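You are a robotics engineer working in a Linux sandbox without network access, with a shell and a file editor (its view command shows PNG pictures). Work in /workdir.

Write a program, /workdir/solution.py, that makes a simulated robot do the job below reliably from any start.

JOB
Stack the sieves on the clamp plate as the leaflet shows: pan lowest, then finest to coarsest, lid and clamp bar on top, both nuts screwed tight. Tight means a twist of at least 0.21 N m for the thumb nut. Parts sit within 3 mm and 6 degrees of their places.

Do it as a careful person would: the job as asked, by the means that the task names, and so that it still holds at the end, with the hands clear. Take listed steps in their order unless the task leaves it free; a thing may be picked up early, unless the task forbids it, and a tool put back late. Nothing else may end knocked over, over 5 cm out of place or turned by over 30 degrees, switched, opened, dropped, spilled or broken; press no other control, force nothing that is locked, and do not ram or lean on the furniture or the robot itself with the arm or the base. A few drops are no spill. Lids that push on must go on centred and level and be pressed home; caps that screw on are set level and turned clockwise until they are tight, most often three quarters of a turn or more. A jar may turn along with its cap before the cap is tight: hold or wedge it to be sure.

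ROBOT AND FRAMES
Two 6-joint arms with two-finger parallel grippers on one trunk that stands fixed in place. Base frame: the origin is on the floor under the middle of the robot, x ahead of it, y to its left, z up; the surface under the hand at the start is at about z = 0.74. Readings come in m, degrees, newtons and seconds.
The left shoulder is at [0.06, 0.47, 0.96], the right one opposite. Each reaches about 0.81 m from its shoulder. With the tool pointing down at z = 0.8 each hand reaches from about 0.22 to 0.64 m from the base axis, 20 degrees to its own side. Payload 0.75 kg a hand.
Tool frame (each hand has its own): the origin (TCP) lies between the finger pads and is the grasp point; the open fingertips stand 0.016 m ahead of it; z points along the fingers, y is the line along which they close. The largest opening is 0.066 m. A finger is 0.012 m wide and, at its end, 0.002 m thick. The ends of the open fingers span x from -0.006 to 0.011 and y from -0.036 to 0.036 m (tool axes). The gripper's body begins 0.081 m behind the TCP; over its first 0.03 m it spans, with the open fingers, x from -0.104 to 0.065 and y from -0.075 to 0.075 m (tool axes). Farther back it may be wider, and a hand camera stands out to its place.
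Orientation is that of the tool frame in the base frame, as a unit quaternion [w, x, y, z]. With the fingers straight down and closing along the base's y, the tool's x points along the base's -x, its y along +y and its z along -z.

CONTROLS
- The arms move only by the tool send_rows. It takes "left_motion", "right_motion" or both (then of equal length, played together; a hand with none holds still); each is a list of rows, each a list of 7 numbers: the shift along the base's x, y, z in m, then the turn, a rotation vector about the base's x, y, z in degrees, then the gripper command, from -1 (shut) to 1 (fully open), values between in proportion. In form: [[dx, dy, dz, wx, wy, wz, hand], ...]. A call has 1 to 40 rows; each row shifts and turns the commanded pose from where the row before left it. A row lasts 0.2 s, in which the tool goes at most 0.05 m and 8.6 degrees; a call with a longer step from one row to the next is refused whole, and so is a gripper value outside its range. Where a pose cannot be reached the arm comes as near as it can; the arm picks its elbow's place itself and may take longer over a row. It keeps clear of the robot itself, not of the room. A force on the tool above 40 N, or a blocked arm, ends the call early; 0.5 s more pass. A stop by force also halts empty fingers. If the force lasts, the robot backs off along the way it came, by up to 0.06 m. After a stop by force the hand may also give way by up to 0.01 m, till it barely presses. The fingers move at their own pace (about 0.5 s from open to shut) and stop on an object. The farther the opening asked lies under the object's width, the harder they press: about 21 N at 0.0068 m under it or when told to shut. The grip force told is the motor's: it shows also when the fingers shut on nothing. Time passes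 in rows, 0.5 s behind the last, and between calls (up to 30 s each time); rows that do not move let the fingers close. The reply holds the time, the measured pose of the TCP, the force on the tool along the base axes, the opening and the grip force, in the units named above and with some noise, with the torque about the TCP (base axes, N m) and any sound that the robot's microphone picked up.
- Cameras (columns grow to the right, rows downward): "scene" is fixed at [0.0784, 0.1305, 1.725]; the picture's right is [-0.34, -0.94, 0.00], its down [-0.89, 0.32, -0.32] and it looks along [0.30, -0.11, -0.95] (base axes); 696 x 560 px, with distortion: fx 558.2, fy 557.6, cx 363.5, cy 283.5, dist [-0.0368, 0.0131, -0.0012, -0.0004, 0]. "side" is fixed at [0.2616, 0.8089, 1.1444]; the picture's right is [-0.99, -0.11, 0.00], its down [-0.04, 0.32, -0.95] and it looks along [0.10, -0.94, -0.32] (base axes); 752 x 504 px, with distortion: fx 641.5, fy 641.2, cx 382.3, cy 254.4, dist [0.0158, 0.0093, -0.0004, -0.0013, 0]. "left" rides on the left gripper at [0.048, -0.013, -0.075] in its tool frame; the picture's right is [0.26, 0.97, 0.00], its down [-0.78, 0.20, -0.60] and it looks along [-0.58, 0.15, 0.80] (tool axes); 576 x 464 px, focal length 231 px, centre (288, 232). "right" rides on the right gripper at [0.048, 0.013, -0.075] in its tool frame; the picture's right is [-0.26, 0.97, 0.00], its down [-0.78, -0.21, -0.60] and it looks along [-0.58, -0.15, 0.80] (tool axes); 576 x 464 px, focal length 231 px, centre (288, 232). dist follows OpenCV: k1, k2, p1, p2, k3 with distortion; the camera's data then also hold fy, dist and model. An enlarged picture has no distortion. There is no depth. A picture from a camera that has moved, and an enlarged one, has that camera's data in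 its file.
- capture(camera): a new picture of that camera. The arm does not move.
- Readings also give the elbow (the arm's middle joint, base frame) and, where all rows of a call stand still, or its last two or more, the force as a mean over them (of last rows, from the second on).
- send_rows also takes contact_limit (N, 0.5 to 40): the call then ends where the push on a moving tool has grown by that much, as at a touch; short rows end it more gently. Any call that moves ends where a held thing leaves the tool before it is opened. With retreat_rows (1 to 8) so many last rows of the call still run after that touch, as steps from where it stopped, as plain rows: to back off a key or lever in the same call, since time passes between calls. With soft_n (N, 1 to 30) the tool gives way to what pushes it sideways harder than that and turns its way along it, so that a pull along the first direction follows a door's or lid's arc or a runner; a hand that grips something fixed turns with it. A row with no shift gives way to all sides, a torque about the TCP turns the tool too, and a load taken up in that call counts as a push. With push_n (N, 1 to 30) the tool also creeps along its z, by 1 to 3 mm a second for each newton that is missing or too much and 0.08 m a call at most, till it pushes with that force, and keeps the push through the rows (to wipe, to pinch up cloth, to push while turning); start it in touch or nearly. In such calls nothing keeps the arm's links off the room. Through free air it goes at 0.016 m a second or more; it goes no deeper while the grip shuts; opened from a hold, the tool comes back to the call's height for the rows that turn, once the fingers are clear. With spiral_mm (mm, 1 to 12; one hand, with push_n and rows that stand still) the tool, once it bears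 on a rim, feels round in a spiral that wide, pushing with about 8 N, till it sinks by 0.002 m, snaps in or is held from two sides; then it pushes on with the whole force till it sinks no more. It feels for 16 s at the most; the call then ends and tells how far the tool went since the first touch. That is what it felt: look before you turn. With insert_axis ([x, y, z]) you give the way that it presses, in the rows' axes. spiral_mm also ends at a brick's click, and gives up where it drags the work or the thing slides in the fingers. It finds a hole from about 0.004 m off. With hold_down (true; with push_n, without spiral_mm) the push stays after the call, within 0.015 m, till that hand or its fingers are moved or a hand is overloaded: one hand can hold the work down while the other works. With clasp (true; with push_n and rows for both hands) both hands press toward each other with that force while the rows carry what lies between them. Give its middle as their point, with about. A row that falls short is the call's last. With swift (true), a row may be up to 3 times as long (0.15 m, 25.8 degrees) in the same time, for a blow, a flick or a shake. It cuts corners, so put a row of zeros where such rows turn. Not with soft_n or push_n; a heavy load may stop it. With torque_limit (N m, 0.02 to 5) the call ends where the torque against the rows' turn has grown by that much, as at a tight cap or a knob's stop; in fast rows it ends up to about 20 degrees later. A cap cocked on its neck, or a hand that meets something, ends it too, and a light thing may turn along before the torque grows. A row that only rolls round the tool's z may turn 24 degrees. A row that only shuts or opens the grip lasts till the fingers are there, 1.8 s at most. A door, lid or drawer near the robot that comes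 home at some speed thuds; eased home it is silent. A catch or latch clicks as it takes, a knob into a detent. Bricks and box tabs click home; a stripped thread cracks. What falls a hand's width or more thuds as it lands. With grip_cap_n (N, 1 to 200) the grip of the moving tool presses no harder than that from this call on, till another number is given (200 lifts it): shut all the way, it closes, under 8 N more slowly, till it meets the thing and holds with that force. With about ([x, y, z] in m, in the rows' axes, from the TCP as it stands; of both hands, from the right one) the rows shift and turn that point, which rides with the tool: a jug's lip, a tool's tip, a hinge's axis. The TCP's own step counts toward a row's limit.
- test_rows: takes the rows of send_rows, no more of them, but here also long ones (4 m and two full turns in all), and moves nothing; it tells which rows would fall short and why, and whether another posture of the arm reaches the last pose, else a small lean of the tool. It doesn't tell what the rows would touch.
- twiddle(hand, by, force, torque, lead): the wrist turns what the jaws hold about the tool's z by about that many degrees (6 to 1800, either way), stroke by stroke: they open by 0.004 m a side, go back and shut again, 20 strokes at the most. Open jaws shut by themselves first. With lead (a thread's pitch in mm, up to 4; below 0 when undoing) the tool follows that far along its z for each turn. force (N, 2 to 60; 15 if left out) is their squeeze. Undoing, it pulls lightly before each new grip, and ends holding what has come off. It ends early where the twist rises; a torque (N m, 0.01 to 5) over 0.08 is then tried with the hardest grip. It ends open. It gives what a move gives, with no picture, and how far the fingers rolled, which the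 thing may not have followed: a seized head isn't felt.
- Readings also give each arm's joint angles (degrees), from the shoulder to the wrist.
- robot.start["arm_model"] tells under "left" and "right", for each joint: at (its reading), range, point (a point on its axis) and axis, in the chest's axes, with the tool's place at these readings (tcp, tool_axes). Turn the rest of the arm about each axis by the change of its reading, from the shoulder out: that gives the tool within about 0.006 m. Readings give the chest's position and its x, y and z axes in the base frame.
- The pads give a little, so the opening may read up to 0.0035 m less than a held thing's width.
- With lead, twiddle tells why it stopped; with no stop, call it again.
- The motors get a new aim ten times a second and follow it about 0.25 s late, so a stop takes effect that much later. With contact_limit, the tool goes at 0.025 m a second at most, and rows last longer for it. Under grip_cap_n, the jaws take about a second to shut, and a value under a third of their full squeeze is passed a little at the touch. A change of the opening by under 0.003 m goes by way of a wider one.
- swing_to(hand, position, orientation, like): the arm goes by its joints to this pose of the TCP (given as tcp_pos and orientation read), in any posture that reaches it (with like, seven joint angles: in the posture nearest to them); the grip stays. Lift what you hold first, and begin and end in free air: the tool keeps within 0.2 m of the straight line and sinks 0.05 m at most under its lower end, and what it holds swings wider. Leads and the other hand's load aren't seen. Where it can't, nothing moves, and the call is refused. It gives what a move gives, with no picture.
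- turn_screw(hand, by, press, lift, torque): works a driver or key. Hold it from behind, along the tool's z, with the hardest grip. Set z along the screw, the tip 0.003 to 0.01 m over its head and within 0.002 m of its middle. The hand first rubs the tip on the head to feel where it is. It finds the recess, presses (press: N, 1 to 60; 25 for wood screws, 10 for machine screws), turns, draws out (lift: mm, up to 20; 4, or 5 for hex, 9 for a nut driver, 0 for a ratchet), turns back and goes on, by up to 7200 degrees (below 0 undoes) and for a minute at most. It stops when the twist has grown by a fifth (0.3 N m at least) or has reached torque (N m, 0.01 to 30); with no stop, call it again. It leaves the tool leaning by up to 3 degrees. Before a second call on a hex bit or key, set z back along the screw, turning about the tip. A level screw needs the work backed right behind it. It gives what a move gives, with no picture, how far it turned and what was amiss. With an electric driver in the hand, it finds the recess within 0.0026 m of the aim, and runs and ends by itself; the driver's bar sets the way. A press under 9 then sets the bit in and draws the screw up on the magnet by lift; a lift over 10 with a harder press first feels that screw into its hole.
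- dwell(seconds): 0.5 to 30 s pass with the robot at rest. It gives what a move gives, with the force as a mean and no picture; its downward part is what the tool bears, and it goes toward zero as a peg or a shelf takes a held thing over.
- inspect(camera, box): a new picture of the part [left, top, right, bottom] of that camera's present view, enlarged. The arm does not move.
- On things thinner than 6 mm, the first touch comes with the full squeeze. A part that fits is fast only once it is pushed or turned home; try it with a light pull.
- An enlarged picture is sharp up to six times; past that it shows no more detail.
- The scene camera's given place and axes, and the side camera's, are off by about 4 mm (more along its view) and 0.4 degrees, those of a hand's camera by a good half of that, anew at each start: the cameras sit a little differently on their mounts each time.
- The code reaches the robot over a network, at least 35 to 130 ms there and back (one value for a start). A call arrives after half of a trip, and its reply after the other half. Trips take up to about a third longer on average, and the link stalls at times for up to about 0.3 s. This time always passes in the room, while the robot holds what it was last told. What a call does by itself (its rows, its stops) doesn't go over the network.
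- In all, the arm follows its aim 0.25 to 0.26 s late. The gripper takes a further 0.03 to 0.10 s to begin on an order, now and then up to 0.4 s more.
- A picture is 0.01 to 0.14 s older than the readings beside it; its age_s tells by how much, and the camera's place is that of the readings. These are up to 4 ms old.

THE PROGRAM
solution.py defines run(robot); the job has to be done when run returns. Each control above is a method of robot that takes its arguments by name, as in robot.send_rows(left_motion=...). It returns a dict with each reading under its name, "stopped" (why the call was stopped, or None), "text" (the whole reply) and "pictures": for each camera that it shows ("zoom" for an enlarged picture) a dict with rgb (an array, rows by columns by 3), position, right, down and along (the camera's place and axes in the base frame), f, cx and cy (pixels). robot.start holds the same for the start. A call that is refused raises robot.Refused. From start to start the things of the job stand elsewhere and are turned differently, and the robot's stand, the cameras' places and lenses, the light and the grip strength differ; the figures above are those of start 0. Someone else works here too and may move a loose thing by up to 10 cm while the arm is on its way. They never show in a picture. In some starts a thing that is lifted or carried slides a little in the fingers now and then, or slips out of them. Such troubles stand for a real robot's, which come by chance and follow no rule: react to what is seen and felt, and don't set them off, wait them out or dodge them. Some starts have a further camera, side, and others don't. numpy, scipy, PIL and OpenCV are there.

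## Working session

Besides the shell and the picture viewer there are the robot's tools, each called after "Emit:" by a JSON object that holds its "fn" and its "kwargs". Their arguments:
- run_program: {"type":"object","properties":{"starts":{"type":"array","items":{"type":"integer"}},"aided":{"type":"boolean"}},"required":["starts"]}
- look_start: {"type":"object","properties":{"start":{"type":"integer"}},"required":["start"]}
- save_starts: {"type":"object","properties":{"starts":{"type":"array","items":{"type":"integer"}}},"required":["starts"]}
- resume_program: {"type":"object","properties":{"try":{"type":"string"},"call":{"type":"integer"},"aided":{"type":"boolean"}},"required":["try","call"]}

Start 0 reads:
time_s: 0.0
left_tcp_pos: [0.2802, 0.0688, 1.0536]
left_orientation: [-0.004, 0.002, 1.0, 0.007]
left_contact_force: [1.1, -0.7, 0.8]
left_moment: [0.07, 0.04, -0.01]
left_width: 0.0658
left_finger_force: 0.0
left_joint angles: [61.2, 21.0, 0.0, 62.5, 0.1, 97.6, 61.0]
left_elbow: [0.1374, 0.3282, 1.2175]
right_tcp_pos: [0.3865, -0.2778, 1.053]
right_orientation: [-0.006, -0.002, 1.0, -0.004]
right_contact_force: [-0.1, 0.0, 0.1]
right_moment: [0.02, -0.01, 0.0]
right_width: 0.0661
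right_finger_force: 0.0
right_joint angles: [30.6, 4.3, 0.0, 86.0, -0.1, 90.5, 30.3]
right_elbow: [0.1294, -0.4277, 1.2549]
chest position: [-0.0001, 0.0, 0.96]
chest axes: [[1.0, 0.0, 0.0], [0.0, 1.0, 0.0], [0.0, 0.0, 1.0]]
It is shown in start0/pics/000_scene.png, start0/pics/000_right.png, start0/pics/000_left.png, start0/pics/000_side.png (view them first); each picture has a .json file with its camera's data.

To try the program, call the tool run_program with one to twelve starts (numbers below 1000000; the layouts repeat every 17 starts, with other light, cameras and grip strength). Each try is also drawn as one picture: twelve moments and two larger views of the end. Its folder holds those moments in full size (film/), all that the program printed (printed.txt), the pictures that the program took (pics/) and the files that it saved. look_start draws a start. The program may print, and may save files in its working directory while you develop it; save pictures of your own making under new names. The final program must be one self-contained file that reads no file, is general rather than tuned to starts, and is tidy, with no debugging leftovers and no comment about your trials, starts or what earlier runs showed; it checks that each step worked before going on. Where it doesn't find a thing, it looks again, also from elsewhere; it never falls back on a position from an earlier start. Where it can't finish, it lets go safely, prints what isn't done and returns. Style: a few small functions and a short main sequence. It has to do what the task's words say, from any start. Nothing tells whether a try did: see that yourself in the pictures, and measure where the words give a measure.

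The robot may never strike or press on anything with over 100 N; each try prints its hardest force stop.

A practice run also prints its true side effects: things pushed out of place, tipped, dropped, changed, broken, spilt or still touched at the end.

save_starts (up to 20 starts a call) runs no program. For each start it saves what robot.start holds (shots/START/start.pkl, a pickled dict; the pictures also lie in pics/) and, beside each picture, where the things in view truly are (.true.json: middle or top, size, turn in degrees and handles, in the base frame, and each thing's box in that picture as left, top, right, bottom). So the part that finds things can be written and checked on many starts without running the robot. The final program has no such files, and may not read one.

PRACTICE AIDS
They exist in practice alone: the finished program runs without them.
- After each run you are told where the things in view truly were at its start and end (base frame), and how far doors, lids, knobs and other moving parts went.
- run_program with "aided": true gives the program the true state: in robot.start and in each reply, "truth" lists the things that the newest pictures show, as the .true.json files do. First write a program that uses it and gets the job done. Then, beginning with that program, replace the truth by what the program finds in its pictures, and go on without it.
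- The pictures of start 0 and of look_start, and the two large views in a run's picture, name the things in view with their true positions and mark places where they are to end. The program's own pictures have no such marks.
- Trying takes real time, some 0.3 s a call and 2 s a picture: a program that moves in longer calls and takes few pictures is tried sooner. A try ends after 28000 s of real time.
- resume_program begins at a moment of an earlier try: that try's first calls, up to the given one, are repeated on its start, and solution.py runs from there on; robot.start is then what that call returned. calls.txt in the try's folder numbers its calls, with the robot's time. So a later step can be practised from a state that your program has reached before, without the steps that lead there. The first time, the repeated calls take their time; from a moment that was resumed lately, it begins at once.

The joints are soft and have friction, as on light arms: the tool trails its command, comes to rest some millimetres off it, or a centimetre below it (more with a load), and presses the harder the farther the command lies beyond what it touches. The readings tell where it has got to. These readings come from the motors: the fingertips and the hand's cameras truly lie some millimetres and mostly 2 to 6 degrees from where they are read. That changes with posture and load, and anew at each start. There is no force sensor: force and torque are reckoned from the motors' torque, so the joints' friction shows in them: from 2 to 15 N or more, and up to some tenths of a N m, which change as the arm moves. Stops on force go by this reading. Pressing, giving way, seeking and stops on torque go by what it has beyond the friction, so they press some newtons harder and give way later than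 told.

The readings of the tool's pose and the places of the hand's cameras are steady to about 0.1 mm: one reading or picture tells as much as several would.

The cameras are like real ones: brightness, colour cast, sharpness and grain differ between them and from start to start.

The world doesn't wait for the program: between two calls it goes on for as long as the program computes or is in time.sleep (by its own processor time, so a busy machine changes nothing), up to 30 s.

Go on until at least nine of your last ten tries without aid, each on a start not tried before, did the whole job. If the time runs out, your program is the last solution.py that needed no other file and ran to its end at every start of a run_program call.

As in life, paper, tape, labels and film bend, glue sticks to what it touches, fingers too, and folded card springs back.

```bash
cd /workdir; ls -laR . | head -50; cat start0/pics/*.json; nproc; free -g; python3 -V; pip list 2>/dev/null
```

```text
.:
total 16
drwxr-xr-x  4 agent agent 4096 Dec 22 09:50 .
drwxr-xr-x 22 root  root  4096 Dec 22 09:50 ..
drwxr-xr-x  2 agent agent 4096 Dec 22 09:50 pics
drwxr-xr-x  3 agent agent 4096 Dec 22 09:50 start0

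./pics:
total 8
drwxr-xr-x 2 agent agent 4096 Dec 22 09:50 .
drwxr-xr-x 4 agent agent 4096 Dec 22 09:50 ..

./start0:
total 12
drwxr-xr-x 3 agent agent 4096 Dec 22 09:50 .
drwxr-xr-x 4 agent agent 4096 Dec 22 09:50 ..
drwxr-xr-x 2 agent agent 4096 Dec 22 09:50 pics

./start0/pics:
total 1616
drwxr-xr-x 2 agent agent   4096 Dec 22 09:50 .
drwxr-xr-x 3 agent agent   4096 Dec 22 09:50 ..
-rw-r--r-- 1 agent agent    196 Jan  1  1970 000_left.json
-rw-r--r-- 1 agent agent 348372 Jan  1  1970 000_left.png
-rw-r--r-- 1 agent agent    197 Jan  1  1970 000_right.json
-rw-r--r-- 1 agent agent 324650 Jan  1  1970 000_right.png
-rw-r--r-- 1 agent agent    278 Jan  1  1970 000_scene.json
-rw-r--r-- 1 agent agent 483941 Jan  1  1970 000_scene.png
-rw-r--r-- 1 agent agent    277 Jan  1  1970 000_side.json
-rw-r--r-- 1 agent agent 460375 Jan  1  1970 000_side.png
{"position": [0.2326, 0.0562, 1.1275], "right": [-0.2514, 0.9677, 0.0165], "down": [0.7822, 0.1931, 0.5923], "along": [0.57, 0.1619, -0.8055], "f": 230.7, "cx": 288.0, "cy": 232.0, "age_s": 0.099}{"position": [0.34, -0.2652, 1.1266], "right": [0.2537, 0.9672, -0.012], "down": [0.7834, -0.1982, 0.5891], "along": [0.5674, -0.1588, -0.808], "f": 230.7, "cx": 288.0, "cy": 232.0, "age_s": 0.092}{"position": [0.0784, 0.1305, 1.725], "right": [-0.3388, -0.9408, 0.0], "down": [-0.8905, 0.3207, -0.3228], "along": [0.3037, -0.1094, -0.9465], "f": 558.2, "cx": 363.5, "cy": 283.5, "fy": 557.6, "dist": [-0.0368, 0.0131, -0.0012, -0.0004, 0], "model": "radial", "age_s": 0.097}{"position": [0.2616, 0.8089, 1.1444], "right": [-0.9939, -0.1101, 0.0], "down": [-0.0354, 0.3194, -0.947], "along": [0.1042, -0.9412, -0.3214], "f": 641.5, "cx": 382.3, "cy": 254.4, "fy": 641.2, "dist": [0.0158, 0.0093, -0.0004, -0.0013, 0], "model": "radial", "age_s":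 0.077}2
               total        used        free      shared  buff/cache   available
Mem:               3           0           3           0           0           3
Swap:              0           0           0
Python 3.13.15
```

View /workdir/start0/pics/000_scene.png

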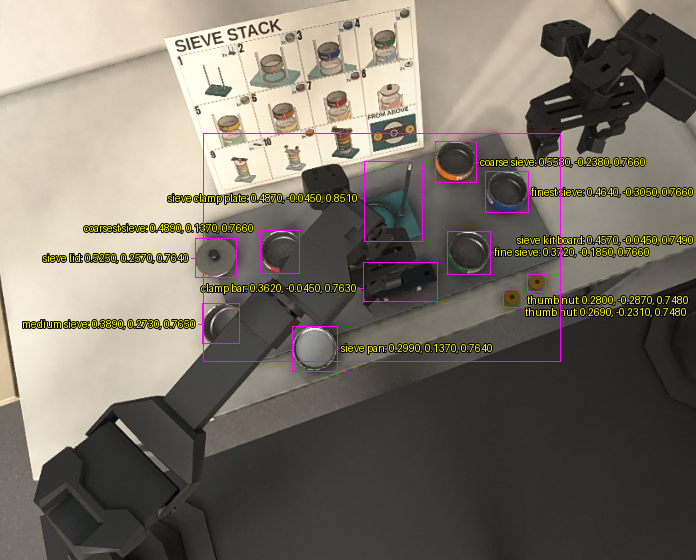

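View /workdir/start0/pics/000_right.png

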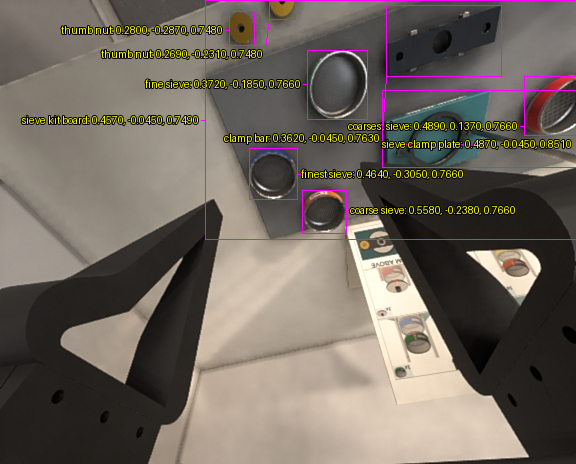

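View /workdir/start0/pics/000_left.png

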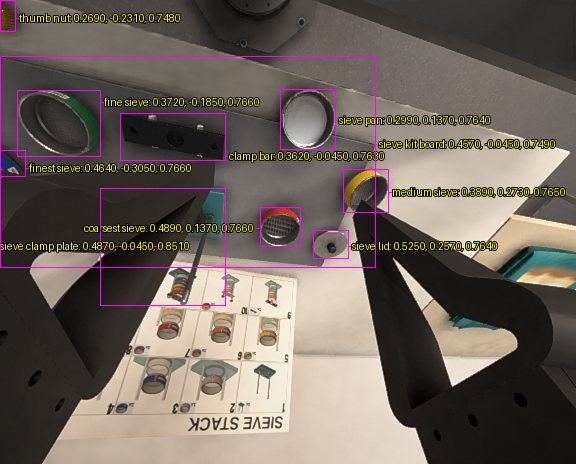

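View /workdir/start0/pics/000_side.png

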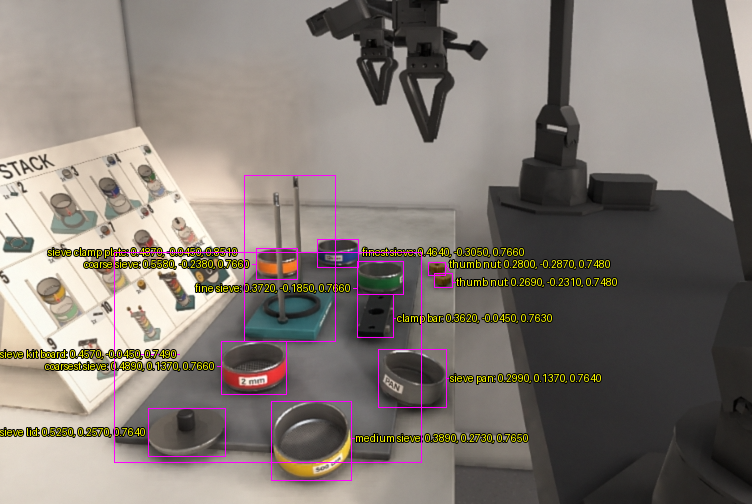

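Emit:
{"fn": "save_starts", "kwargs": {"starts": [0,1,2,3,4,5,6,7,8,9,10,11,12,13,14,15,16]}}

```text
shots/0: start.pkl, pics/000_scene.true.json, pics/000_right.true.json, pics/000_left.true.json, pics/000_side.true.json
shots/1: start.pkl, pics/000_scene.true.json, pics/000_right.true.json, pics/000_left.true.json, pics/000_side.true.json
shots/2: start.pkl, pics/000_scene.true.json, pics/000_right.true.json, pics/000_left.true.json, pics/000_side.true.json
shots/3: start.pkl, pics/000_scene.true.json, pics/000_right.true.json, pics/000_left.true.json, pics/000_side.true.json
shots/4: start.pkl, pics/000_scene.true.json, pics/000_right.true.json, pics/000_left.true.json, pics/000_side.true.json
shots/5: start.pkl, pics/000_scene.true.json, pics/000_right.true.json, pics/000_left.true.json, pics/000_side.true.json
shots/6: start.pkl, pics/000_scene.true.json, pics/000_right.true.json, pics/000_left.true.json, pics/000_side.true.json
shots/7: start.pkl, pics/000_scene.true.json, pics/000_right.true.json, pics/000_left.true.json, pics/000_side.true.json
shots/8: start.pkl, pics/000_scene.true.json, pics/000_right.true.json, pics/000_left.true.json, pics/000_side.true.json
shots/9: start.pkl, pics/000_scene.true.json, pics/000_right.true.json, pics/000_left.true.json, pics/000_side.true.json
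shots/10: start.pkl, pics/000_scene.true.json, pics/000_right.true.json, pics/000_left.true.json, pics/000_side.true.json
shots/11: start.pkl, pics/000_scene.true.json, pics/000_right.true.json, pics/000_left.true.json, pics/000_side.true.json
shots/12: start.pkl, pics/000_scene.true.json, pics/000_right.true.json, pics/000_left.true.json, pics/000_side.true.json
shots/13: start.pkl, pics/000_scene.true.json, pics/000_right.true.json, pics/000_left.true.json, pics/000_side.true.json
shots/14: start.pkl, pics/000_scene.true.json, pics/000_right.true.json, pics/000_left.true.json, pics/000_side.true.json
shots/15: start.pkl, pics/000_scene.true.json, pics/000_right.true.json, pics/000_left.true.json, pics/000_side.true.json
shots/16: start.pkl, pics/000_scene.true.json, pics/000_right.true.json, pics/000_left.true.json, pics/000_side.true.json
```

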